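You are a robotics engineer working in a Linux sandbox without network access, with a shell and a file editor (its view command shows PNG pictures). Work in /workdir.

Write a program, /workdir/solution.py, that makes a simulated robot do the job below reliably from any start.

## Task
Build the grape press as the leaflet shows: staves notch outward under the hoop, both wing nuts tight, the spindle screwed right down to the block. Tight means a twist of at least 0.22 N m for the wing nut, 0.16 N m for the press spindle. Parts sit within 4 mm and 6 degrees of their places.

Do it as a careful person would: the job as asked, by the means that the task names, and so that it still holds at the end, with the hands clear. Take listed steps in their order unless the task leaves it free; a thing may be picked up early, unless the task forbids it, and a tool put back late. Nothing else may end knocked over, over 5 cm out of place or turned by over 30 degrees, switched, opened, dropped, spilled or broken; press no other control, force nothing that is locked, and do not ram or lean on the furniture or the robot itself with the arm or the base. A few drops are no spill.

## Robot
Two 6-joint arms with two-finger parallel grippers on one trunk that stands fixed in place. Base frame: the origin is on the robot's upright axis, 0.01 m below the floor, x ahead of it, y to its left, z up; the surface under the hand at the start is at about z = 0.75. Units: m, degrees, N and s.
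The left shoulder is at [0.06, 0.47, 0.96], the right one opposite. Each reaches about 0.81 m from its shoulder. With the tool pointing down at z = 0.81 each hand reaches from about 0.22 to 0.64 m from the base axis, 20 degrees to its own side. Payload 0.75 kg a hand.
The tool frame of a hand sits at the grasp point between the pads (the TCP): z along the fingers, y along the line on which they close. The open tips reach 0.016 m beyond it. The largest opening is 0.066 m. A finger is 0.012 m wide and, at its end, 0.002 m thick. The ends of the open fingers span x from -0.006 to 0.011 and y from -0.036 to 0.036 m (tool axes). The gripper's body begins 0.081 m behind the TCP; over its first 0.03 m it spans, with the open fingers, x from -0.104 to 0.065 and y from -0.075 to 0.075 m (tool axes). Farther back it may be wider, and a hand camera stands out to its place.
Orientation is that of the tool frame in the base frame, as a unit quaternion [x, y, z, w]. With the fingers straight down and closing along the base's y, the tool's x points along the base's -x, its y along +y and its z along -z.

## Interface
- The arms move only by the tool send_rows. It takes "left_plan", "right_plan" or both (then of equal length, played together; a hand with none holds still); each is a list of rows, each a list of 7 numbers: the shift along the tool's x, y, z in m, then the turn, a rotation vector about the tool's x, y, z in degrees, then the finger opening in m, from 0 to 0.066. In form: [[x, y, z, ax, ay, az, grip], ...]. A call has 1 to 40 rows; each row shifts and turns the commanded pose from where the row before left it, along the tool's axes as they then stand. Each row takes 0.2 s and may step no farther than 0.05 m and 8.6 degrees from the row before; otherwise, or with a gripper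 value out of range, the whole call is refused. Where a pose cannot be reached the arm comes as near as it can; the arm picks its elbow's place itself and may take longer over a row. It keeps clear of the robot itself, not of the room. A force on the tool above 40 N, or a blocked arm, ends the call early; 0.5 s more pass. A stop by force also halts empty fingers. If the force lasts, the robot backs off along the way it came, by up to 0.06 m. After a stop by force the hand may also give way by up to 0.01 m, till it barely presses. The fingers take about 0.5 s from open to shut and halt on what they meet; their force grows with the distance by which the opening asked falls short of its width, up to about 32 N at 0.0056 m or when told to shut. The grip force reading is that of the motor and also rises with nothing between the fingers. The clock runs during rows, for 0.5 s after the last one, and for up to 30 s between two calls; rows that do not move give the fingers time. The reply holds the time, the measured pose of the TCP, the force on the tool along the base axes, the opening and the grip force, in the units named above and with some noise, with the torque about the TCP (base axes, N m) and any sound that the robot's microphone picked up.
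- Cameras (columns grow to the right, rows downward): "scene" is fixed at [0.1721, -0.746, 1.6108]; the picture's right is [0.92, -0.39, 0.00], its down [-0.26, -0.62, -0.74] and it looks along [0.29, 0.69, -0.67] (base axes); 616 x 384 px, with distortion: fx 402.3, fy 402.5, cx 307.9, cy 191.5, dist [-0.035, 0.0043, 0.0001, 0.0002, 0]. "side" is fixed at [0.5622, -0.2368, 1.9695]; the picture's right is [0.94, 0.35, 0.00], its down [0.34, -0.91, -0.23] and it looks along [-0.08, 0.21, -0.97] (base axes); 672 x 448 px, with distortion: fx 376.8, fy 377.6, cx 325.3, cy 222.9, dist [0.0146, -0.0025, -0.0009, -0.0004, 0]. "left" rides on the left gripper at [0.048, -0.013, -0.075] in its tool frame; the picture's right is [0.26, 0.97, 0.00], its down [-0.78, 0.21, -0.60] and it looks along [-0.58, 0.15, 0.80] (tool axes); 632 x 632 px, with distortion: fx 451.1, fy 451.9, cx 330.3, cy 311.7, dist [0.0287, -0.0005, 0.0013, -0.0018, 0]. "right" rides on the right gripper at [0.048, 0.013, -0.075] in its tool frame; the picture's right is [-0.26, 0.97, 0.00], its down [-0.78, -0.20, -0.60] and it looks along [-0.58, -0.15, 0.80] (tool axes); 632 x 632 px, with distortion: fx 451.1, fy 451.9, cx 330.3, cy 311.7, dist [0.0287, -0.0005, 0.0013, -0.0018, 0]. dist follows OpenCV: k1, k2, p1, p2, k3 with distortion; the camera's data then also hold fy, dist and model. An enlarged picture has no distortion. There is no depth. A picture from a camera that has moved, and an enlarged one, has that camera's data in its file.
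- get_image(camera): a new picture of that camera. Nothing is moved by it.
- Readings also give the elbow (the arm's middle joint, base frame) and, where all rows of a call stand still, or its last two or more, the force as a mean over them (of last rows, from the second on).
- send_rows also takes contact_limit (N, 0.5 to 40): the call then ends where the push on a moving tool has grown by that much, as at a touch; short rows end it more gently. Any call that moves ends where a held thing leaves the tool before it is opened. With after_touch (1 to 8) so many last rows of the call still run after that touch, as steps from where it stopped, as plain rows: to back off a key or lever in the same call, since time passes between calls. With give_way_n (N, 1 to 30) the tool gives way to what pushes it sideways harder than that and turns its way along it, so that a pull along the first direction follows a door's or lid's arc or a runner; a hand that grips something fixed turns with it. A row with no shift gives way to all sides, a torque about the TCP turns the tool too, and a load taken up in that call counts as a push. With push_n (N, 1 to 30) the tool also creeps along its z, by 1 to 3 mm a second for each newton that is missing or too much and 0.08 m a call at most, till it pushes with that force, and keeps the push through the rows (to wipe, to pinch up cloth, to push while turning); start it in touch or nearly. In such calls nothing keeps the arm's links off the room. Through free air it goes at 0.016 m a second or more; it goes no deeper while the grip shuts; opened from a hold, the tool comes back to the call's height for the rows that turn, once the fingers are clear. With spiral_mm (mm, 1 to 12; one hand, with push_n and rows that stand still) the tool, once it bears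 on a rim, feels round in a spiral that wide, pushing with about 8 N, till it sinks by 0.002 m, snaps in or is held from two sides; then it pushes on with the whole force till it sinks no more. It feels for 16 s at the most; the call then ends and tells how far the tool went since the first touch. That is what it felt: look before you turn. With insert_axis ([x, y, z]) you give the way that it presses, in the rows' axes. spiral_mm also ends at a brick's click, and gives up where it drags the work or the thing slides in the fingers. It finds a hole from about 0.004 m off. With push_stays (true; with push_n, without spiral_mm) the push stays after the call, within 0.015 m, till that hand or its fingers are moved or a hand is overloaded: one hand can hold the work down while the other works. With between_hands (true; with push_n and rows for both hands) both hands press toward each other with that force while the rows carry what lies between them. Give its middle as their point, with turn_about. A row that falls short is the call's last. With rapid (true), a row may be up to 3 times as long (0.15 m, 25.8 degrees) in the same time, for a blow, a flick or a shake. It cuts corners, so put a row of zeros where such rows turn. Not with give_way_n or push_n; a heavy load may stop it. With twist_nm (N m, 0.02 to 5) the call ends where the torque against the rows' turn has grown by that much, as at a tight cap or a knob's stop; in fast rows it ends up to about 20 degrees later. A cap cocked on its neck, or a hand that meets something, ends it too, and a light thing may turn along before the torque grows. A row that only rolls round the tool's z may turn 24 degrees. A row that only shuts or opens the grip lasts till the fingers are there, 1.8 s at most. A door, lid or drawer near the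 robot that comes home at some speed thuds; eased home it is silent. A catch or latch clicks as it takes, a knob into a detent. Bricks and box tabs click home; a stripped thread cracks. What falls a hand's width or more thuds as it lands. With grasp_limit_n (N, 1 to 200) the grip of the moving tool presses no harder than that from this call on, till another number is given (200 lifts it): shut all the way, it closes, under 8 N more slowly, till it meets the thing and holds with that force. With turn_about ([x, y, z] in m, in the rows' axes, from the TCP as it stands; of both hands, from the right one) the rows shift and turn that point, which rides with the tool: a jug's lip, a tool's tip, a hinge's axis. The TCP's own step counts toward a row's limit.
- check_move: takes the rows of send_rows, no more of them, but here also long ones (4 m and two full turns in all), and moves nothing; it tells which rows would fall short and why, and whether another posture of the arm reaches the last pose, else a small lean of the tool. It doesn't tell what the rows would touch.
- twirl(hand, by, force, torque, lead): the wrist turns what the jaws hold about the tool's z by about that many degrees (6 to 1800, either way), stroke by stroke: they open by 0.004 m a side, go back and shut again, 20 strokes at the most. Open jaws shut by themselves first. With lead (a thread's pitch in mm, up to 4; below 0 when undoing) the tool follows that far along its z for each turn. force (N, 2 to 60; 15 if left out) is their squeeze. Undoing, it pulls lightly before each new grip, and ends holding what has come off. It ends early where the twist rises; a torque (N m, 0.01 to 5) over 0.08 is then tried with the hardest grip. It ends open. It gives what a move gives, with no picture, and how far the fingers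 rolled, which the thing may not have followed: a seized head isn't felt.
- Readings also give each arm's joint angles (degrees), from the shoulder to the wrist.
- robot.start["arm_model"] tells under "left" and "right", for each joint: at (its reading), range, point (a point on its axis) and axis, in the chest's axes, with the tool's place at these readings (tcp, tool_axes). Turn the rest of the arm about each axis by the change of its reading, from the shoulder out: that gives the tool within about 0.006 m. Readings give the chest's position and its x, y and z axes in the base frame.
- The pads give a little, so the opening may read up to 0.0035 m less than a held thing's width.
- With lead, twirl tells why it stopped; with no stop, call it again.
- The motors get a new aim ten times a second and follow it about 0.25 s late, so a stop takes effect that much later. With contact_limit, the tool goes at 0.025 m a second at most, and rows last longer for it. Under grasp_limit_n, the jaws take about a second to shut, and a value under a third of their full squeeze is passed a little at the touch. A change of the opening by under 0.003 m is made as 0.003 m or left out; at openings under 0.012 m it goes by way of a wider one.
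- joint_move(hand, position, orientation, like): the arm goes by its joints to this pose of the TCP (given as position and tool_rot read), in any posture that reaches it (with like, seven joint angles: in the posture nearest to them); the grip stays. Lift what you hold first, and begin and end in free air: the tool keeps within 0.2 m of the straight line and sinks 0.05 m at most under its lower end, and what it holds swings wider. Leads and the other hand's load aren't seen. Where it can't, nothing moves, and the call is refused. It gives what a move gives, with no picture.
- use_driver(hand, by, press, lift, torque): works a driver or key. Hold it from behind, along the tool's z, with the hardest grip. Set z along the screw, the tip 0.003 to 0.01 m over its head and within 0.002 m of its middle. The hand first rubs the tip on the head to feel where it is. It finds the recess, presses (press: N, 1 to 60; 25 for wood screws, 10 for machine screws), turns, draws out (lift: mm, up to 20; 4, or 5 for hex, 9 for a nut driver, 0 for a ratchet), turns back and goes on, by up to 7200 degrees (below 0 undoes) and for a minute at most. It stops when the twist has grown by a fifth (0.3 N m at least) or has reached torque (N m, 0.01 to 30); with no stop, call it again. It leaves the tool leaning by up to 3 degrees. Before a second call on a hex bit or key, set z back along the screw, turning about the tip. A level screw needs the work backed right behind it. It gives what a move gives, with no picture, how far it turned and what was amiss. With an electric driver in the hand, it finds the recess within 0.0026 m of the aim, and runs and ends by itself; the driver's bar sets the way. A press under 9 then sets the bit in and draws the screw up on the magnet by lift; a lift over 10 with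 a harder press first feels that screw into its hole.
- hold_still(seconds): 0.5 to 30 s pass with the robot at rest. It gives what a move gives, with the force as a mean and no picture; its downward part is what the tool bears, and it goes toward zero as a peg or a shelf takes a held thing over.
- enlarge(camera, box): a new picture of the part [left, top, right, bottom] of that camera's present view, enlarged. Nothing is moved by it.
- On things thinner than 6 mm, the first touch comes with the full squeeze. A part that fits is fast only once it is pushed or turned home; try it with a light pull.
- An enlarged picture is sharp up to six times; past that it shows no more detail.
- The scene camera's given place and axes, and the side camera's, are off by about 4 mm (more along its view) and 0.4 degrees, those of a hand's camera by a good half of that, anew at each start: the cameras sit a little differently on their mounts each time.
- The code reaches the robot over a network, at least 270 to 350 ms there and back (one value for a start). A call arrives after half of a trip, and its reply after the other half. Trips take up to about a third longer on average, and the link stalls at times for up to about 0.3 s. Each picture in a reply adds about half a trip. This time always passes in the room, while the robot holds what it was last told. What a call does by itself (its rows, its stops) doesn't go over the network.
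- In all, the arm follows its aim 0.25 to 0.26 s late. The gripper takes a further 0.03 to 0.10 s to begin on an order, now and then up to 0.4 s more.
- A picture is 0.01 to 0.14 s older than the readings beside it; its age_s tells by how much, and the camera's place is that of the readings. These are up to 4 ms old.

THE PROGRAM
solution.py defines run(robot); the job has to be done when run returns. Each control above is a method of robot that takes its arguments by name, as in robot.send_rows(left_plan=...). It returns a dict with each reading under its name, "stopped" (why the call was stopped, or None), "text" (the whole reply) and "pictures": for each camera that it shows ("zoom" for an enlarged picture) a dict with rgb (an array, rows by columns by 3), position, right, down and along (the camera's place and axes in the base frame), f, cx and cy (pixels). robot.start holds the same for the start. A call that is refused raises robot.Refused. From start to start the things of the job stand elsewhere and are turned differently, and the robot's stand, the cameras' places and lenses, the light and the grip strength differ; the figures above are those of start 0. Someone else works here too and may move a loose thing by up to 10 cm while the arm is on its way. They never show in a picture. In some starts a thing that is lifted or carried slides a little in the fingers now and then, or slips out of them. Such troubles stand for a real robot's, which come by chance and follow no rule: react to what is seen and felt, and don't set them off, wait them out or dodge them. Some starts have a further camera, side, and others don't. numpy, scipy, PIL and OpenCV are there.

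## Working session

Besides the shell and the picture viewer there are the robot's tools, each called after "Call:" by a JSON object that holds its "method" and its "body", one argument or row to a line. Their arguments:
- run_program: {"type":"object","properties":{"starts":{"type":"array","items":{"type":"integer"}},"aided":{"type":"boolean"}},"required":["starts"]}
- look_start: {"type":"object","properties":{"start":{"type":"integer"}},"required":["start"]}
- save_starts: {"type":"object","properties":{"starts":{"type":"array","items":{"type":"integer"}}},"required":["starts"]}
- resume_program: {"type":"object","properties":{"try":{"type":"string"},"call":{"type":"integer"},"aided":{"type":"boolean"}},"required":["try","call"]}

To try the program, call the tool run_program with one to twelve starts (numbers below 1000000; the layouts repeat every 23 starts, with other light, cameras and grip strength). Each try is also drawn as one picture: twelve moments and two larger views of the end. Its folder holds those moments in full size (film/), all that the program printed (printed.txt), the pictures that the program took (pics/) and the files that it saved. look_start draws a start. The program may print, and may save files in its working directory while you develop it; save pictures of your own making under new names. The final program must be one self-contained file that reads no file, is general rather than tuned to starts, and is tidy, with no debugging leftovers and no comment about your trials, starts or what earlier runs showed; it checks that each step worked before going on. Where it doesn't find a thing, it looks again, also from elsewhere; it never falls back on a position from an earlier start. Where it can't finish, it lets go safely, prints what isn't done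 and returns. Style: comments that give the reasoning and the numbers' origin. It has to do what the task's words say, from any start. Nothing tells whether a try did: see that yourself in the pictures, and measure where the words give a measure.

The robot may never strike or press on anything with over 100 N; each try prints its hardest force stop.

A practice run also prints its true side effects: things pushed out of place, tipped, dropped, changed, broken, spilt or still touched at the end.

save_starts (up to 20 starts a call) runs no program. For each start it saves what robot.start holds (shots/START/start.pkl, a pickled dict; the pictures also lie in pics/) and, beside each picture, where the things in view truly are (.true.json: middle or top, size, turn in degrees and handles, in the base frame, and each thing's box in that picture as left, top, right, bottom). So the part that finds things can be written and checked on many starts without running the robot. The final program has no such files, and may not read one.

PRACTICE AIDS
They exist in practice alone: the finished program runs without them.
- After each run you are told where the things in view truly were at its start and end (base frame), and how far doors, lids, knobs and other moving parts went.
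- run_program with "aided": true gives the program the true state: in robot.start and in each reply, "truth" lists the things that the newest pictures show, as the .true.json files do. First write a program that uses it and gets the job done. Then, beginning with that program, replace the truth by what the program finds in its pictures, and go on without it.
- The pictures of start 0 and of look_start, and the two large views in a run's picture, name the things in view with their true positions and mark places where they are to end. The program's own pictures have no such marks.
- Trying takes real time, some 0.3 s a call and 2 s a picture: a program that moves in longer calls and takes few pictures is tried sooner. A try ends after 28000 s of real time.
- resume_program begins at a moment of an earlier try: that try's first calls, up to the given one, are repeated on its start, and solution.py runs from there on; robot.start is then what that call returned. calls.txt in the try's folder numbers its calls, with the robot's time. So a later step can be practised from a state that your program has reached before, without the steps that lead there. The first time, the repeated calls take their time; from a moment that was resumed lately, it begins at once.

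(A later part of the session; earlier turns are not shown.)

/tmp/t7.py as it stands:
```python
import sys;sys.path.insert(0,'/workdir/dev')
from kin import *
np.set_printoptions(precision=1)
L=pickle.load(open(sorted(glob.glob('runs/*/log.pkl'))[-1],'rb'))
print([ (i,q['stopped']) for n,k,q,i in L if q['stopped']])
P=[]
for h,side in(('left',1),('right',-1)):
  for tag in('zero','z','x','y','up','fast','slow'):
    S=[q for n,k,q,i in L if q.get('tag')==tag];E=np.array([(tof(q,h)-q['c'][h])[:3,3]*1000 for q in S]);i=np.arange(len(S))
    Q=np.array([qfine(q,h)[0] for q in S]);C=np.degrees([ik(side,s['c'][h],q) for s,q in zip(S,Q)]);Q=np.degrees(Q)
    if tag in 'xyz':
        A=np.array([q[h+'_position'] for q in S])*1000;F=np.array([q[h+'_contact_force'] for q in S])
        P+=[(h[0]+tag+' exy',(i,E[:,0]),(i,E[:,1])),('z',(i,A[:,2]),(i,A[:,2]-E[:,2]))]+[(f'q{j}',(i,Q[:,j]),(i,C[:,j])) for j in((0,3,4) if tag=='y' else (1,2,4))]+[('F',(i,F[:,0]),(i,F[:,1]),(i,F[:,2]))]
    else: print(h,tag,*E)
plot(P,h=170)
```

```bash
cd /workdir && rm /tmp/m.png; python3 /tmp/t7.py
```

```text
[]
left zero [ -4.7  -1.1 -12. ] [ -4.7  -1.1 -12. ] [ -4.7  -1.1 -12. ] [ -4.7  -1.1 -12. ] [ -4.7  -1.1 -12. ]
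left up [ -2.7   2.1 -41.6] [ -0.3   2.3 -43.3] [ -2.5   2.2 -41. ] [ -0.1   1.6 -43.2] [ -1.    0.7 -41.8] [ -0.9   0.6 -42.9] [ -1.4   0.5 -42. ] [ -1.2   0.6 -42. ] [ -1.6   0.3 -41.2] [ -0.6   0.6 -41.3] [ -1.7   1.  -40.9] [ -1.    1.3 -39.9]
left fast [-0.7  1.6 -5.2] [-2.3  1.5 -7. ] [-1.1  1.5 -6.9] [-1.4  0.3 -5.9] [-0.5  0.2 -5. ] [-2.1  0.3 -5.3]
left slow [-1.   0.  -6.4] [-0.8  0.1 -5.5] [-1.5  0.2 -5.5] [-1.6  0.5 -4.5] [-1.2  0.6 -5.4] [-0.9  0.5 -5.5]
right zero [ -4.1   0.7 -12.4] [ -4.1   0.7 -12.4] [ -4.1   0.7 -12.4] [ -4.1   0.7 -12.4] [ -4.1   0.7 -12.4]
right up [ -2.8   1.1 -43. ] [ -2.8   0.6 -44.2] [ -1.9  -0.2 -38.6] [ -2.1  -0.4 -39.5] [ -1.6  -0.2 -36.3] [ -3.7  -0.3 -48.1] [ -2.2  -0.1 -33.8] [ -1.7  -0.3 -31.2] [ -1.6   0.3 -33.5] [ -3.9   0.3 -44. ] [ -0.8   0.2 -27.1] [ -0.6   0.3 -27.1]
right fast [ -3.4   1.3 -17.8] [ -1.3   0.5 -11.4] [ -2.1  -0.2 -14.5] [ -0.4   0.1 -10.1] [ -3.8   0.1 -18.5] [-1.1  0.  -7.8]
right slow [ -2.7   0.  -13.2] [-1.7  0.2 -9.9] [-1.2  0.4 -8.1] [-1.2  0.4 -7.3] [ -2.1   0.6 -10.9] [ -2.7   0.4 -12.2]
```

View /tmp/m.png

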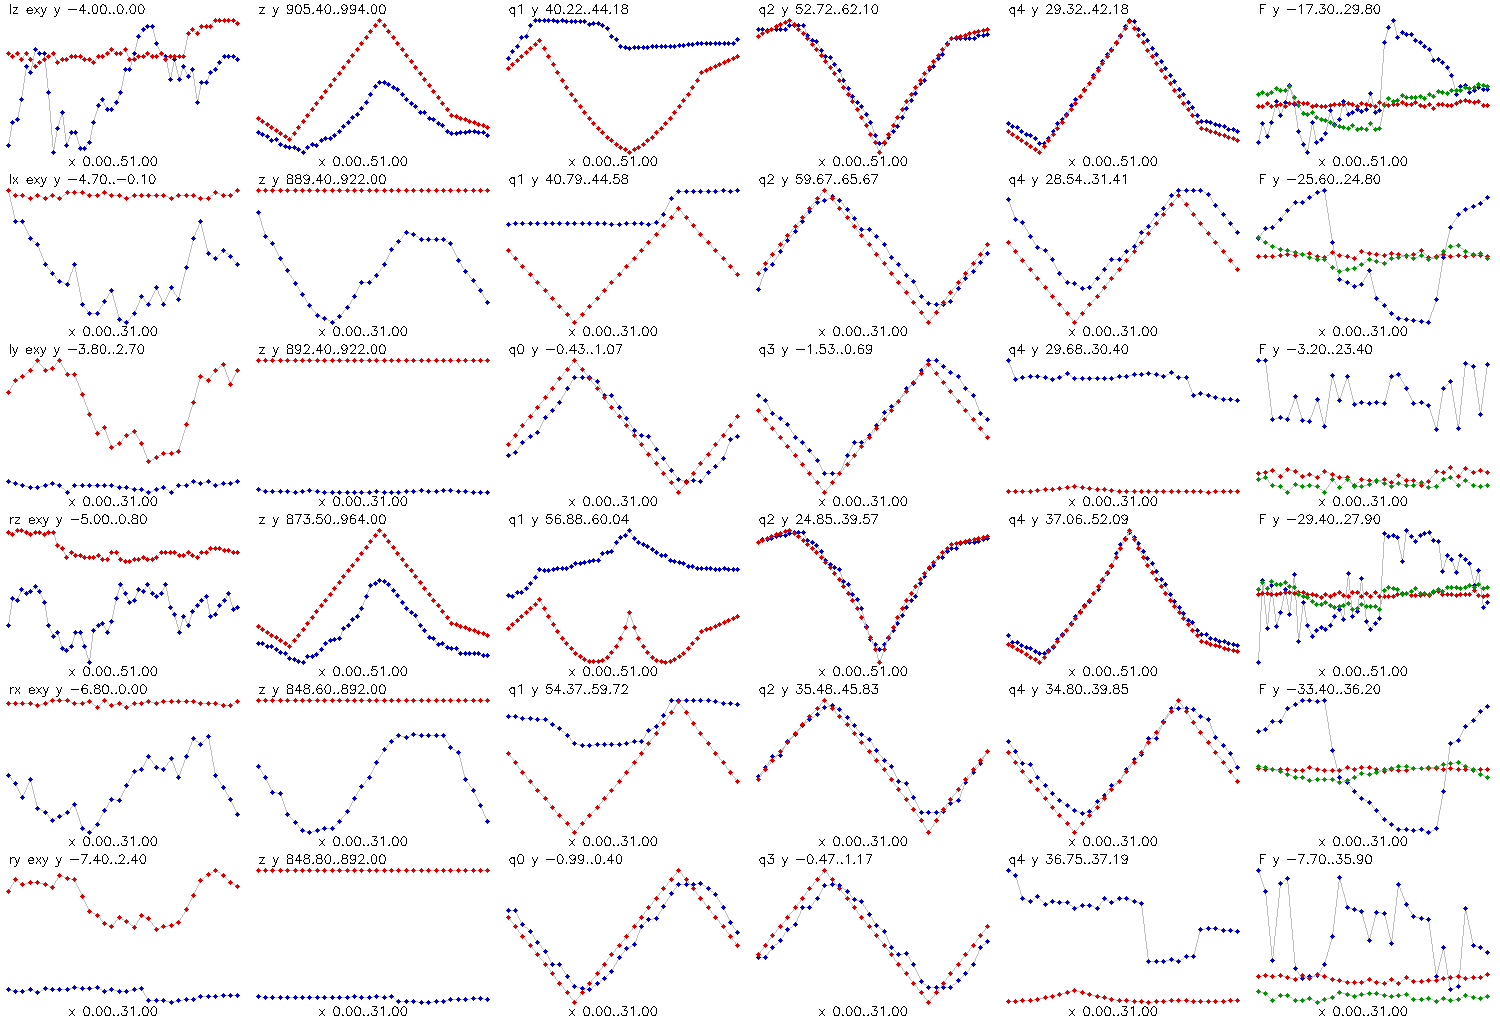

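```bash
cd /workdir && ls -la . dev runs && wc -l dev/*.py && cat dev/base0.py dev/kin.py
```

```text
.:
total 32
drwxr-xr-x  7 agent agent 4096 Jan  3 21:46 .
drwxr-xr-x 22 root  root  4096 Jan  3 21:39 ..
drwxr-xr-x  2 agent agent 4096 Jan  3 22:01 dev
drwxr-xr-x  2 agent agent 4096 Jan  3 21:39 pics
drwxr-xr-x 11 agent agent 4096 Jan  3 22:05 runs
drwxr-xr-x 62 agent agent 4096 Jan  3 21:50 shots
-rw-r--r--  1 agent agent 3450 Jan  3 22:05 solution.py
drwxr-xr-x  3 agent agent 4096 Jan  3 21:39 start0

dev:
total 195332
drwxr-xr-x 2 agent agent      4096 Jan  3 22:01 .
drwxr-xr-x 7 agent agent      4096 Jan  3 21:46 ..
-rw-r--r-- 1 agent agent      2387 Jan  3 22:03 base0.py
-rw-r--r-- 1 agent agent 197767245 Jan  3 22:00 fit1.pkl
-rw-r--r-- 1 agent agent      3410 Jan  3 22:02 g0.py
-rw-r--r-- 1 agent agent   2206292 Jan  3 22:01 hull.npz
-rw-r--r-- 1 agent agent      2185 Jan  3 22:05 kin.py
-rw-r--r-- 1 agent agent       736 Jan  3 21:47 mont.py
-rw-r--r-- 1 agent agent      8746 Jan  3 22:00 v0.py

runs:
total 44
drwxr-xr-x 11 agent agent 4096 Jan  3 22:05 .
drwxr-xr-x  7 agent agent 4096 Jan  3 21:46 ..
drwxr-xr-x  3 agent agent 4096 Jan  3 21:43 002_start1
drwxr-xr-x  4 agent agent 4096 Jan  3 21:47 004_start0
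drwxr-xr-x  4 agent agent 4096 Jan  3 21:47 005_start22
drwxr-xr-x  4 agent agent 4096 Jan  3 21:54 007_start0
drwxr-xr-x  4 agent agent 4096 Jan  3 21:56 008_start0
drwxr-xr-x  4 agent agent 4096 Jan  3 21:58 008_start13
drwxr-xr-x  4 agent agent 4096 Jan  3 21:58 008_start22
drwxr-xr-x  4 agent agent 4096 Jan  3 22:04 009_start9
drwxr-xr-x  4 agent agent 4096 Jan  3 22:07 010_start13
   47 dev/base0.py
   47 dev/g0.py
   33 dev/kin.py
   14 dev/mont.py
  154 dev/v0.py
  295 total
import numpy as np, pickle, time, os
from scipy.spatial.transform import Rotation as Rot
def T(R=np.eye(3),p=(0,0,0)):
    M=np.eye(4);M[:3,:3]=R;M[:3,3]=p;return M
def tool(p,head,tilt,flip=False):
    R=Rot.from_euler('z',head,degrees=True).as_matrix()@Rot.from_euler('y',-tilt,degrees=True).as_matrix()@np.diag([-1.,1,-1])
    if flip: R=R@np.diag([-1.,-1,1])
    return T(R,p)
LOG=[]
class Rec:
    def __init__(s,robot): s.r=robot; s.last=dict(robot.start); s.n=0; LOG.append(('start',{},{k:v for k,v in robot.start.items() if k!='pictures'},0))
    def __getattr__(s,n):
        def f(**k):
            r=getattr(s.r,n)(**k); s.n+=1
            s.last.update(r)
            q=dict(r); q['pictures']={c:{a:b for a,b in p.items() if a!='rgb'} for c,p in r['pictures'].items()}
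            LOG.append((n,k,q,s.n)); return r
        return f
    def pose(s,h): return T(Rot.from_quat(s.last[h+'_tool_rot']).as_matrix(),s.last[h+'_position'])
def rows(A,B,g,step=0.03,ang=7):
    rv=Rot.from_matrix(A[:3,:3].T@B[:3,:3]).as_rotvec()
    d=B[:3,3]-A[:3,3]
    n=max(1,int(np.ceil(max(np.linalg.norm(d)/step,np.degrees(np.linalg.norm(rv))/ang))))
    out=[]
    for i in range(n):
        R=A[:3,:3]@Rot.from_rotvec(rv*i/n).as_matrix()
        out.append([float(x) for x in [*(R.T@d/n),*np.degrees(rv/n),g]])
    return out
def err(A,B):
    return np.r_[(B[:3,3]-A[:3,3])*1000,np.degrees(Rot.from_matrix(B[:3,:3]@A[:3,:3].T).as_rotvec())].round(1)
SH={'left':np.array([0.06,0.47,0.96]),'right':np.array([0.06,-0.47,0.96])}
def reach(h,B): return np.linalg.norm(B[:3,3]-0.1997*B[:3,2]-SH[h])
def proj(p,X):
    d=np.asarray(X)-p['position'];z=d@p['along']
    return np.array([p['cx']+p['f']*(d@p['right'])/z,p['cy']+p['f']*(d@p['down'])/z])
def zoom(r,start,cam,X,k=6):
    p=start['pictures'][cam];H,W=p['rgb'].shape[:2]
    u=proj(p,X);w=W/k/2;h=H/k/2
    u=np.clip(u,[w,h],[W-w,H-h])
    return r.enlarge(camera=cam,box=[int(u[0]-w),int(u[1]-h),int(u[0]+w),int(u[1]+h)])
def rot(ax,a): return Rot.from_rotvec(np.array(ax,float)*a).as_matrix()
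def fk(side,q,full=False):
    M=T(p=[0.06,0.47*side,0.96]);F=[]
    for off,ax,a in zip([(0,0,0),(0,0,0),(0.05955,0,0.3),(0,0,0.2),(0,0,0.1),(0,0,0.1047)],[(0,0,-side),(0,1,0),(0,1,0),(0,0,-side),(0,1,0),(0,0,-side)],q):
        M=M@T(rot(ax,a),off);F.append((M[:3,3],M[:3,:3]@ax,M))
    M=M@T(p=[0,0,0.095])
    return (M,F) if full else M
from v0 import *
def rot(ax,a): return Rot.from_rotvec(np.array(ax,float)*a).as_matrix()
def fk(side,q,full=False):
    """q radians, 6 joints"""
    M=frame(p=[0.06,0.47*side,0.96]);F=[]
    for off,ax,a in zip([(0,0,0),(0,0,0),(0.05955,0,0.3),(0,0,0.2),(0,0,0.1),(0,0,0.1047)],[(0,0,-side),(0,1,0),(0,1,0),(0,0,-side),(0,1,0),(0,0,-side)],q):
        M=M@frame(rot(ax,a),off);F.append((M[:3,3],M[:3,:3]@ax,M))
    M=M@frame(p=[0,0,0.095])
    return (M,F) if full else M
def qof(st,h): return np.radians(np.delete(st[h+'_joint angles'],2))
def tof(st,h): return frame(Rot.from_quat(st[h+'_tool_rot']).as_matrix(),st[h+'_position'])
def qfine(st,h):
    side=1 if h=='left' else -1;q=qof(st,h);T,F=fk(side,q,True);p=T[:3,3]
    J=np.array([np.cross(a,p-o) for o,a,_ in F]).T;E=np.array([np.cross(a,F[2][0]-o)*(j<2) for j,(o,a,_) in enumerate(F)]).T
    A=np.vstack([np.eye(6)/5e-4,J/1e-4,E/1e-4]);b=np.r_[np.zeros(6),(st[h+'_position']-p)/1e-4,(st[h+'_elbow']-F[2][0])/1e-4]
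    x=np.linalg.lstsq(A,b,rcond=None)[0]
    return q+x,b-A@x
def jac(side,q):
    T,F=fk(side,q,True);return np.array([np.r_[np.cross(a,T[:3,3]-o),a] for o,a,_ in F]).T
def ik(side,T,q):
    for i in range(20):
        M=fk(side,q);e=np.r_[(T-M)[:3,3],Rot.from_matrix(T[:3,:3]@M[:3,:3].T).as_rotvec()];q=q+np.linalg.solve(jac(side,q),e)
    return q
def tau(st,h,key='_contact_force'): return jac(1 if h=='left' else -1,qof(st,h)).T@np.r_[st[h+key],st[h+'_torque']]
def plot(panels,out='/tmp/m.png',cols=6,w=250,h=230):
    im=np.full((h*((len(panels)+cols-1)//cols),w*cols,3),255,np.uint8)
    for k,(title,*series) in enumerate(panels):
        A=np.vstack([np.c_[x,y] for x,y in series]);lo,hi=A.min(0),A.max(0)+1e-9;o=np.array([k%cols*w+8,k//cols*h+h-18])
        for (x,y),c in zip(series,[(200,0,0),(0,0,220),(0,150,0),(0,140,200),(150,0,150),(0,0,0)]*3):
            p=(o+(np.c_[x,y]-lo)/(hi-lo)*[w-20,-(h-38)]).astype(np.int32);cv2.polylines(im,[p],False,(190,190,190))
            for a in p: cv2.circle(im,a,2,c,-1)
        cv2.putText(im,f'{title} y {lo[1]:.2f}..{hi[1]:.2f}',o+[0,-h+31],0,.42,(0,0,0));cv2.putText(im,f'x {lo[0]:.2f}..{hi[0]:.2f}',o+[60,13],0,.42,(0,0,0))
    cv2.imwrite(out,im)
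```

```bash
cd /workdir && cat dev/v0.py dev/g0.py dev/mont.py; cat solution.py
```

```text
import numpy as np, cv2, pickle, glob, os, json
from scipy.spatial.transform import Rotation as Rot
np.set_printoptions(suppress=True,linewidth=200,precision=3)
def frame(R=None,p=(0,0,0)):
    M=np.eye(4)
    if R is not None: M[:3,:3]=R
    M[:3,3]=p;return M
def rz(a): return Rot.from_euler('z',a,degrees=True).as_matrix()
def apply(M,P): return P@M[:3,:3].T+M[:3,3]
def small(x): return frame(Rot.from_rotvec(x[3:]).as_matrix(),x[:3])
def unsmall(M): return np.r_[M[:3,3],Rot.from_matrix(M[:3,:3]).as_rotvec()]
inv=np.linalg.inv
def lathe(profile,at=(0,0),n=24):
    a=np.arange(n)*2*np.pi/n;k=1+(np.pi/n)**2/3
    return np.array([np.c_[at[0]+k*r*np.cos(a),at[1]+k*r*np.sin(a),np.full(n,z)] for r,z in profile])
def prism(poly,z0,z1):
    poly=np.array(poly,float);mid=poly*0+poly.mean(0)
    return np.array([np.c_[p,np.full(len(p),z)] for p,z in((mid,z0),(poly,z0),(poly,z1),(mid,z1))])
def box(x0,x1,y0,y1,z0,z1): return prism([(x0,y0),(x1,y0),(x1,y1),(x0,y1)],z0,z1)
class Mesh:
    def __init__(s,lofts):
        Q=[];N=[];E=[]
        for g in lofts:
            g=g/1000;h=np.roll(g,-1,1)
            q=np.stack([g[:-1],h[:-1],h[1:],g[1:]],2)
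            n=np.cross(q[:,:,2]-q[:,:,0],q[:,:,3]-q[:,:,1]);n/=np.linalg.norm(n,axis=2,keepdims=True)+1e-15
            Q.append(q.reshape(-1,4,3));N.append(n.reshape(-1,3))
            E.append(np.stack([g[1:-1],h[1:-1],n[:-1],n[1:]],2).reshape(-1,4,3))
            E.append(np.stack([h[:-1],h[1:],n,np.roll(n,-1,1)],2).reshape(-1,4,3))
        s.quads,s.normals,s.edges=map(np.concatenate,(Q,N,E))
        s.sharp=(s.edges[:,2]*s.edges[:,3]).sum(1)<0.8
class View:
    def __init__(s,p):
        rgb=p['rgb'];s.f=p['f'];s.c=np.array([p['cx'],p['cy']])-0.5*PIX
        if 'dist' in p:
            K=np.array([[s.f,0,s.c[0]],[0,p['fy'],s.c[1]],[0,0,1]]);K2=K.copy();K2[1,1]=s.f
            rgb=cv2.undistort(rgb,K,np.array(p['dist'],float),None,K2)
        s.rgb=rgb;s.size=np.array(rgb.shape[1::-1])
        s.read=frame(Rot.from_matrix(np.c_[p['right'],p['down'],p['along']]).as_matrix(),p['position']);s.pose=s.read.copy()
        s.img=np.log(cv2.GaussianBlur(rgb.astype(np.float32),(0,0),0.8)+60)
    def pix(s,P): return P[...,:2]/np.maximum(P[...,2:],1e-3)*s.f+s.c
    def project(s,X): return s.pix(apply(inv(s.pose),X))
    def ground(s,u,z):
        d=s.pose[:3,:3]@np.r_[(np.array(u)-s.c)/s.f,1];return s.pose[:3,3]+d*(z-s.pose[2,3])/d[2]
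PIX=0
def hidden(P,items):
    """P in camera frame"""
    out=np.zeros(len(P),bool);P32=P.astype(np.float32)
    for mesh,M in items:
        q=apply(M,mesh.quads);n=mesh.normals@M[:3,:3].T;d=(n*q[:,0]).sum(1);k=d<0
        q,n,d=q[k],n[k],d[k]
        hit=P32@n.T.astype(np.float32)<(d-0.0002).astype(np.float32)
        for i in range(4): hit&=P32@np.cross(q[:,i],q[:,(i+1)%4]).T.astype(np.float32)<=0
        out|=hit.any(1)
    return out
def samples(v,mesh,pose,others=(),gap=6):
    M=inv(v.pose)@pose;eye=inv(M)[:3,3];e=mesh.edges
    f1=((eye-e[:,0])*e[:,2]).sum(1)>0;f2=((eye-e[:,0])*e[:,3]).sum(1)>0
    a,b=apply(M,e[:,0]),apply(M,e[:,1])
    idx=np.flatnonzero(((f1!=f2)|(mesh.sharp&f1))&(a[:,2]>.01)&(b[:,2]>.01))
    d=v.pix(b[idx])-v.pix(a[idx]);L=np.linalg.norm(d,axis=1)+1e-9;c=np.cumsum(L)
    if not len(c): return idx,np.zeros(0),np.zeros((0,2))
    t=np.arange(gap/2,c[-1],gap);k=np.searchsorted(c,t);fr=1-(c[k]-t)/L[k]
    nrm=(d/L[:,None])[k][:,::-1]*[1,-1];k=idx[k]
    P=a[k]+(b[k]-a[k])*fr[:,None];u=v.pix(P)
    ok=((u>4)&(u<v.size-5)).all(1);k,fr,P,nrm=k[ok],fr[ok],P[ok],nrm[ok]
    ok=~hidden(P,[(mesh,M)]+[(m,inv(v.pose)@p) for m,p in others])
    return k[ok],fr[ok],nrm[ok]
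def pts(mesh,k,fr): e=mesh.edges[k];return e[:,0]+(e[:,1]-e[:,0])*fr[:,None]
def match(v,u,n,R):
    s=np.arange(-R-2,R+3,dtype=np.float32);t=n[:,::-1]*[1,-1];prof=0
    for o in(-2,0,2):
        xy=((u+o*t)[:,None]+n[:,None]*s[:,None]).astype(np.float32)
        prof=prof+cv2.remap(v.img,xy,None,cv2.INTER_LINEAR,borderMode=cv2.BORDER_REPLICATE)/3
    g=np.linalg.norm(prof[:,2:]-prof[:,:-2],axis=2)
    m=g[:,1:-1];pk=(m>g[:,:-2])&(m>=g[:,2:]);s=s[2:-2]
    sc=pk*(m/(m+0.08))*np.exp(-0.5*(s/(R*0.6))**2)
    j=sc.argmax(1);i=np.arange(len(u))
    a,b,c=g[i,j],g[i,j+1],g[i,j+2]
    off=s[j]+np.clip(0.5*(a-c)/(a-2*b+c-1e-9),-.5,.5)
    return off,pk[i,j]*b**2/(b**2+0.06**2)
def draw(v,items,k=2,col=(0,255,0)):
    im=cv2.resize(v.rgb,None,fx=k,fy=k,interpolation=cv2.INTER_CUBIC)
    for mesh,pose in items:
        kk,fr,n=samples(v,mesh,pose,[i for i in items if i[1] is not pose],gap=4/k*1.5)
        for u in (v.project(apply(pose,pts(mesh,kk,fr)))+.5)*k-.5: im[int(round(u[1])),int(round(u[0]))]=col
    return im
def load(run):
    L=pickle.load(open(run+'/log.pkl','rb'));fs=sorted((f for f in glob.glob(run+'/pics/*.png') if not os.path.basename(f).startswith('000')),key=lambda f:int(os.path.basename(f).split('_')[0]))
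    V=[];last={}
    for n,k,q,i in L:
        last.update(q)
        for c,p in q.get('pictures',{}).items():
            f=fs[len(V)];p['rgb']=cv2.imread(f)[...,::-1].copy();v=View(p);v.cam=k['camera'];v.zoom=c=='zoom';v.state=dict(last);v.name=os.path.basename(f)[:-4];V.append(v)
    return L,V
def orient_maps(v,tol,k=1):
    img=v.img if k==1 else cv2.GaussianBlur(v.img,(0,0),k*.6)
    gx=cv2.Sobel(img,cv2.CV_32F,1,0)/4*k;gy=cv2.Sobel(img,cv2.CV_32F,0,1)/4*k
    a,b,c=(gx*gx).sum(2),(gx*gy).sum(2),(gy*gy).sum(2)
    a,b,c=[cv2.GaussianBlur(x,(0,0),1.0) for x in(a,b,c)]
    out=[]
    for t in np.arange(8)*np.pi/8:
        m=np.maximum((a-c)*np.cos(2*t)+2*b*np.sin(2*t),0)/(a+c+0.05**2)
        m=cv2.dilate((m**2).astype(np.float32),cv2.getStructuringElement(cv2.MORPH_ELLIPSE,(2*tol+1,)*2))
        out.append(m)
    return np.array(out)
def shift_search(maps,u,n,R,step):
    b=np.round(np.arctan2(n[:,1],n[:,0])/np.pi*8).astype(int)%8
    mp=np.pad(maps,((0,0),(R,R),(R,R)),constant_values=0.1);acc=0
    for (x,y),k in zip(np.round(u).astype(int),b): acc=acc+mp[k,y:y+2*R+1:step,x:x+2*R+1:step]
    j=np.unravel_index(acc.argmax(),acc.shape);return acc.max()/len(u),np.array(j[::-1])*step-R
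def fit_cam(v,items,others=(),Rs=(8,5,3,2,2),sig=(.02,)*3+(.1,)*3):
    for R in Rs:
        X=[];N=[]
        for mesh,pose in items:
            k,fr,n=samples(v,mesh,pose,[i for i in items if i[1] is not pose]+list(others));X.append(apply(pose,pts(mesh,k,fr)));N.append(n)
        X=np.concatenate(X);n=np.concatenate(N);u=v.project(X)
        off,w0=match(v,u,n,R)
        if getattr(v,'mask',None) is not None: w0=w0*~v.mask[u[:,1].astype(int),u[:,0].astype(int)]
        J=np.stack([((v.pix(apply(inv(v.pose@small(e*1e-5)),X))-u)*n).sum(1)/1e-5 for e in np.eye(6)],1)
        x=np.zeros(6);x0=unsmall(inv(v.read)@v.pose);W=np.diag(1/np.array(sig)**2)
        for it in range(6):
            r=off-J@x;w=w0/(1+(r/(R*.25))**2)
            x=np.linalg.solve(J.T@(J*w[:,None])+W,J.T@(w*off)-W@x0)
        v.pose=v.pose@small(x)
    return (w0*(abs(r)<1)).mean()
def coarse_cam(v,items,R=60,rolls=(-4,-2,0,2,4),zs=(0,),tol=2):
    maps=orient_maps(v,tol);X=[];N=[]
    for mesh,pose in items:
        k,fr,n=samples(v,mesh,pose,[i for i in items if i[1] is not pose],gap=12);X.append(apply(pose,pts(mesh,k,fr)));N.append(n)
    X=np.concatenate(X);n=np.concatenate(N);best=(-1,)
    for a in ((0,) if v.zoom else rolls):
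      for z in zs:
        p=v.pose@frame(rz(a),[0,0,z]);u=v.pix(apply(inv(p),X));ok=((u>0)&(u<v.size-1)).all(1)
        s,d=shift_search(maps,u[ok],n[ok],R,2)
        if s>best[0]: best=(s,u+d)
    u=best[1]
    for it in range(3):
        u0=v.project(X);J=np.stack([(v.pix(apply(inv(v.pose@small(e*1e-5)),X))-u0).ravel()/1e-5 for e in np.eye(6)],1)
        x=np.linalg.solve(J.T@J/len(X)+np.diag(1/np.array([.01]*3+[.05]*3)**2),J.T@(u-u0).ravel()/len(X));v.pose=v.pose@small(x)
    return best[0]
def fit_geo(obs,build,G,free,Rs=(8,6,4,3,2,2,2),sig=(.01,)*3+(.1,)*3):
    """obs: list of (view,pose)"""
    for R in Rs:
        m=build(G);dm=[build({**G,k:G[k]+0.01}) for k in free];H=np.eye(len(free))*1.0;b=np.zeros(len(free));sc=[]
        for v,pose in obs:
            sc.append(fit_cam(v,[(m,pose)],Rs=(R,),sig=sig))
            k,fr,n=samples(v,m,pose,gap=3);X=apply(pose,pts(m,k,fr));u=v.project(X);off,w=match(v,u,n,R);w=w/(1+(off/(R*.3))**2)
            Jc=np.stack([((v.pix(apply(inv(v.pose@small(e*1e-5)),X))-u)*n).sum(1)/1e-5 for e in np.eye(6)],1)
            Jg=np.stack([((v.project(apply(pose,pts(d,k,fr)))-u)*n).sum(1)/0.01 for d in dm],1)
            A=inv(Jc.T@(Jc*w[:,None])+np.diag(1/np.array(sig)**2));B=Jg.T@(Jc*w[:,None])
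            H+=Jg.T@(Jg*w[:,None])-B@A@B.T;b+=Jg.T@(w*off)-B@A@Jc.T@(w*off)
        for k,x in zip(free,np.linalg.solve(H,b)): G[k]+=x*1.3
    print({k:round(float(x),2) for k,x in G.items()},np.round(sc,2));return sc
from v0 import *
G=dict(bx=85,by=130,bz=25,r_out=82,r_rim=78.5,z_rim=43,z_floor=33,r_ring=68,r_in=62,z_top=49,ap=47.5,w0=2,w1=6,zw=49,zo=49,py=105,pr=9,fr=13,fz=30,cr=11,cz0=181,cz=185,sr=5,sz=215,sx=-108,sy=15,syi=12,szt=39,scx=74,scy=119,scz=28)
def press(g):
    globals().update(g)
    L=[box(-bx,bx,-by,by,0,bz),lathe([(0,bz),(r_out,bz),(r_out,z_rim),(r_rim,z_rim),(r_rim,z_floor),(r_ring,z_floor),(r_ring,z_top),(r_in,z_top),(r_in,z_floor),(0,z_floor)],n=48)]
    a=np.radians(22.5+45*np.arange(8));R=ap/np.cos(np.pi/8)
    L.append(prism(np.c_[R*np.cos(a),R*np.sin(a)],z_floor,zo))
    for k in range(8):
        x0=R-w0*.414;x1=np.sqrt(r_in**2-w1**2)
        L.append(prism([(x0,-w0),(x1,-w1),(x1,w1),(x0,w0)],z_floor,zw)@rz(22.5+45*k).T)
    for s in(-1,1):
        L.append(lathe([(0,bz),(fr,bz),(fr,fz),(pr,fz),(pr,cz0),(cr,cz0),(cr,cz),(sr,cz),(sr,sz-1),(sr-1,sz),(0,sz)],(0,s*py)))
        L.append(box(sx,-80,min(s*sy,s*syi),max(s*sy,s*syi),bz,szt))
        for t in(-1,1): L.append(lathe([(0,bz),(3.3,bz),(3.3,scz),(0,scz)],(t*scx,s*scy),n=12))
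    L.append(box(sx,-80,-syi,syi,bz,z_floor))
    return Mesh(L)
def stave(g):
    def sec(xo,R,wo):
        y=np.linspace(-wo,wo,7);return [(g['xi'],g['wi']),(g['xi'],-g['wi'])]+[(xo-R+np.sqrt(R*R-t*t),t) for t in y]
    a=prism(sec(g['xo'],g['R'],g['wo']),0,g['z1']);b=prism(sec(g['xt'],g['Rt'],g['wt']),g['z1'],g['z2'])
    return Mesh([np.concatenate([a[:3],b[1:]])])
def hoop(g):
    L=[lathe([(g['ri'],0),(g['ro'],0),(g['ro'],g['h']),(g['ri'],g['h']),(g['ri'],0),(g['ro'],0)],n=48)]
    for a in(0,180): L.append(box(-g['w'],g['w'],g['ro']-.5,g['l'],g['z0'],g['z1'])@rz(a).T)
    return Mesh(L)
def plate(g): return Mesh([lathe([(0,0),(g['r'],0),(g['r'],g['t']),(g['k'],g['t']),(g['k'],g['c']),(g['k2'],g['h']),(0,g['h'])],n=36)])
def block(g): return Mesh([lathe([(0,0),(g['r'],0),(g['r'],g['c']),(g['r2'],g['t']),(g['d'],g['t']),(g['d'],g['h']),(0,g['h'])],n=32)])
def beam(g):
    L=[box(-g['l'],g['l'],-g['w'],g['w'],0,g['t']),lathe([(0,g['t']),(g['r'],g['t']),(g['r'],g['h']),(g['cs'],g['h']),(g['b'],g['hc']),(g['b'],g['t'])])]
    for s in(-1,1): L.append(lathe([(g['hr']+.1,g['t']+.05),(g['hr'],g['t']+.05),(g['hr'],0)],(s*g['hx'],0)))
    return Mesh(L)
def nut(g):
    L=[lathe([(g['b'],0),(g['r0'],0),(g['r1'],g['h']),(g['b'],g['h']),(g['b'],0)])]
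    w=prism([(g[f'x{i}'],g[f'z{i}']) for i in range(6)],-g['t'],g['t'])[...,[0,2,1]]*[1,-1,1]
    return Mesh(L+[w,w@rz(180).T])
def spindle(g):
    a=np.arange(36)*np.pi/18
    k=lathe([(0,g['z0']),(g['r0'],g['z0']),(g['r1'],g['z1']),(g['r2'],g['z2']),(g['r3'],g['z3']),(0,g['z3'])],n=36)
    k[...,:2]*=(1-g['lobe']/52*(1-np.cos(6*a)))[:,None]
    return Mesh([k,lathe([(0,0),(g['rt'],0),(g['rs'],g['zt']),(g['rs'],g['z0'])],n=16)])
PG={'oak stave':(stave,dict(xi=-7,wi=17.3,xo=7,R=61.5,wo=17.3,z1=81,xt=2,Rt=56,wt=17.3,z2=95),['xi','z2']),
'iron hoop':(hoop,dict(ri=57.5,ro=62.5,h=14,w=4,l=83,z0=0,z1=14),['ro']),
'pressing plate':(plate,dict(r=45,t=11,k=11,c=39,k2=9.5,h=41),['r']),
'pressing block':(block,dict(r=23,c=81,r2=20,t=84,d=14,h=85),['h']),
'press beam':(beam,dict(l=125,w=18,t=16,r=16,h=22,cs=9,b=7,hc=20,hr=5.7,hx=105),['l']),
'wing nut':(nut,dict(b=5.2,r0=10.5,r1=9,h=13,t=2.3,x0=9,z0=3,x1=18,z1=8,x2=21,z2=16,x3=21,z3=23,x4=15,z4=23,x5=8,z5=13),['r0']),
'press spindle':(spindle,dict(z0=67,r0=22,z1=70,r1=26,z2=80,r2=26,z3=83,r3=22,lobe=3,rt=4,rs=6.3,zt=3),['z3'])}
import sys
from PIL import Image, ImageDraw
import os
def mont(files,out,cols=3,w=None,label=True):
    ims=[Image.open(f).convert('RGB') if isinstance(f,str) else Image.fromarray(f) for f in files]
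    if w: ims=[im.resize((w,int(im.height*w/im.width)),Image.LANCZOS) for im in ims]
    W=max(i.width for i in ims);H=max(i.height for i in ims)
    M=Image.new('RGB',(W*min(cols,len(ims)),H*((len(ims)+cols-1)//cols)))
    for k,im in enumerate(ims):
        if label and isinstance(files[k],str): ImageDraw.Draw(im).text((3,3),os.path.basename(files[k]),fill=(0,255,255))
        M.paste(im,((k%cols)*W,(k//cols)*H))
    M.save(out)
if __name__=='__main__':
    mont(sys.argv[4:],sys.argv[1],int(sys.argv[2]),int(sys.argv[3]) or None)
import numpy as np, pickle, time, os
from scipy.spatial.transform import Rotation as Rot
def T(R=np.eye(3),p=(0,0,0)):
    M=np.eye(4);M[:3,:3]=R;M[:3,3]=p;return M
def tool(p,head,tilt,flip=False):
    R=Rot.from_euler('z',head,degrees=True).as_matrix()@Rot.from_euler('y',-tilt,degrees=True).as_matrix()@np.diag([-1.,1,-1])
    if flip: R=R@np.diag([-1.,-1,1])
    return T(R,p)
LOG=[]
class Rec:
    def __init__(s,robot): s.r=robot; s.last=dict(robot.start); s.n=0; LOG.append(('start',{},{k:v for k,v in robot.start.items() if k!='pictures'},0))
    def __getattr__(s,n):
        def f(**k):
            r=getattr(s.r,n)(**k); s.n+=1
            s.last.update(r)
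            q=dict(r); q['pictures']={c:{a:b for a,b in p.items() if a!='rgb'} for c,p in r['pictures'].items()}
            LOG.append((n,k,q,s.n)); return r
        return f
    def pose(s,h): return T(Rot.from_quat(s.last[h+'_tool_rot']).as_matrix(),s.last[h+'_position'])
def rows(A,B,g,step=0.03,ang=7):
    rv=Rot.from_matrix(A[:3,:3].T@B[:3,:3]).as_rotvec()
    d=B[:3,3]-A[:3,3]
    n=max(1,int(np.ceil(max(np.linalg.norm(d)/step,np.degrees(np.linalg.norm(rv))/ang))))
    out=[]
    for i in range(n):
        R=A[:3,:3]@Rot.from_rotvec(rv*i/n).as_matrix()
        out.append([float(x) for x in [*(R.T@d/n),*np.degrees(rv/n),g]])
    return out
def err(A,B):
    return np.r_[(B[:3,3]-A[:3,3])*1000,np.degrees(Rot.from_matrix(B[:3,:3]@A[:3,:3].T).as_rotvec())].round(1)
SH={'left':np.array([0.06,0.47,0.96]),'right':np.array([0.06,-0.47,0.96])}
def reach(h,B): return np.linalg.norm(B[:3,3]-0.1997*B[:3,2]-SH[h])
def proj(p,X):
    d=np.asarray(X)-p['position'];z=d@p['along']
    return np.array([p['cx']+p['f']*(d@p['right'])/z,p['cy']+p['f']*(d@p['down'])/z])
def zoom(r,start,cam,X,k=6):
    p=start['pictures'][cam];H,W=p['rgb'].shape[:2]
    u=proj(p,X);w=W/k/2;h=H/k/2
    u=np.clip(u,[w,h],[W-w,H-h])
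    return r.enlarge(camera=cam,box=[int(u[0]-w),int(u[1]-h),int(u[0]+w),int(u[1]+h)])
def rot(ax,a): return Rot.from_rotvec(np.array(ax,float)*a).as_matrix()
def fk(side,q,full=False):
    M=T(p=[0.06,0.47*side,0.96]);F=[]
    for off,ax,a in zip([(0,0,0),(0,0,0),(0.05955,0,0.3),(0,0,0.2),(0,0,0.1),(0,0,0.1047)],[(0,0,-side),(0,1,0),(0,1,0),(0,0,-side),(0,1,0),(0,0,-side)],q):
        M=M@T(rot(ax,a),off);F.append((M[:3,3],M[:3,:3]@ax,M))
    M=M@T(p=[0,0,0.095])
    return (M,F) if full else M
def run(robot):
    r=Rec(robot)
    cmd={h:r.pose(h) for h in('left','right')}
    def jm(h,B):
        q=r.joint_move(hand=h,position=B[:3,3].tolist(),orientation=Rot.from_matrix(B[:3,:3]).as_quat().tolist()); cmd[h]=B
    def play(D,tag):
        P={}
        for h in cmd:
            P[h+'_plan']=[]
            for d in D:
                d=np.array(d)/1000;cmd[h]=T(p=d)@cmd[h]
                P[h+'_plan'].append([*(d@cmd[h][:3,:3]).tolist(),0,0,0,0.066])
        r.send_rows(**P);LOG[-1][2]['c']=dict(cmd);LOG[-1][2]['tag']=tag
    jm('left',tool([0.74,0.47,0.93],0,45));jm('right',tool([0.785,-0.47,0.90],0,45))
    for i in range(5): play([[0,0,0]],'zero')
    for d in [-2]*8+[4]*20+[-4]*16+[-1]*8: play([[0,0,d]],'z')
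    for d in [-1]*10+[1]*14+[-1]*8: play([[d,0,0]],'x')
    for d in [-1]*10+[1]*14+[-1]*8: play([[0,d,0]],'y')
    for i in range(6):
        play([[0,0,20]]*4,'up');play([[0,0,-20]]*4,'fast')
    for i in range(6):
        play([[0,0,20]]*4,'up');play([[0,0,-20]]*3+[[0,0,-2]]*10,'slow')
    pickle.dump(LOG,open('log.pkl','wb'))
```

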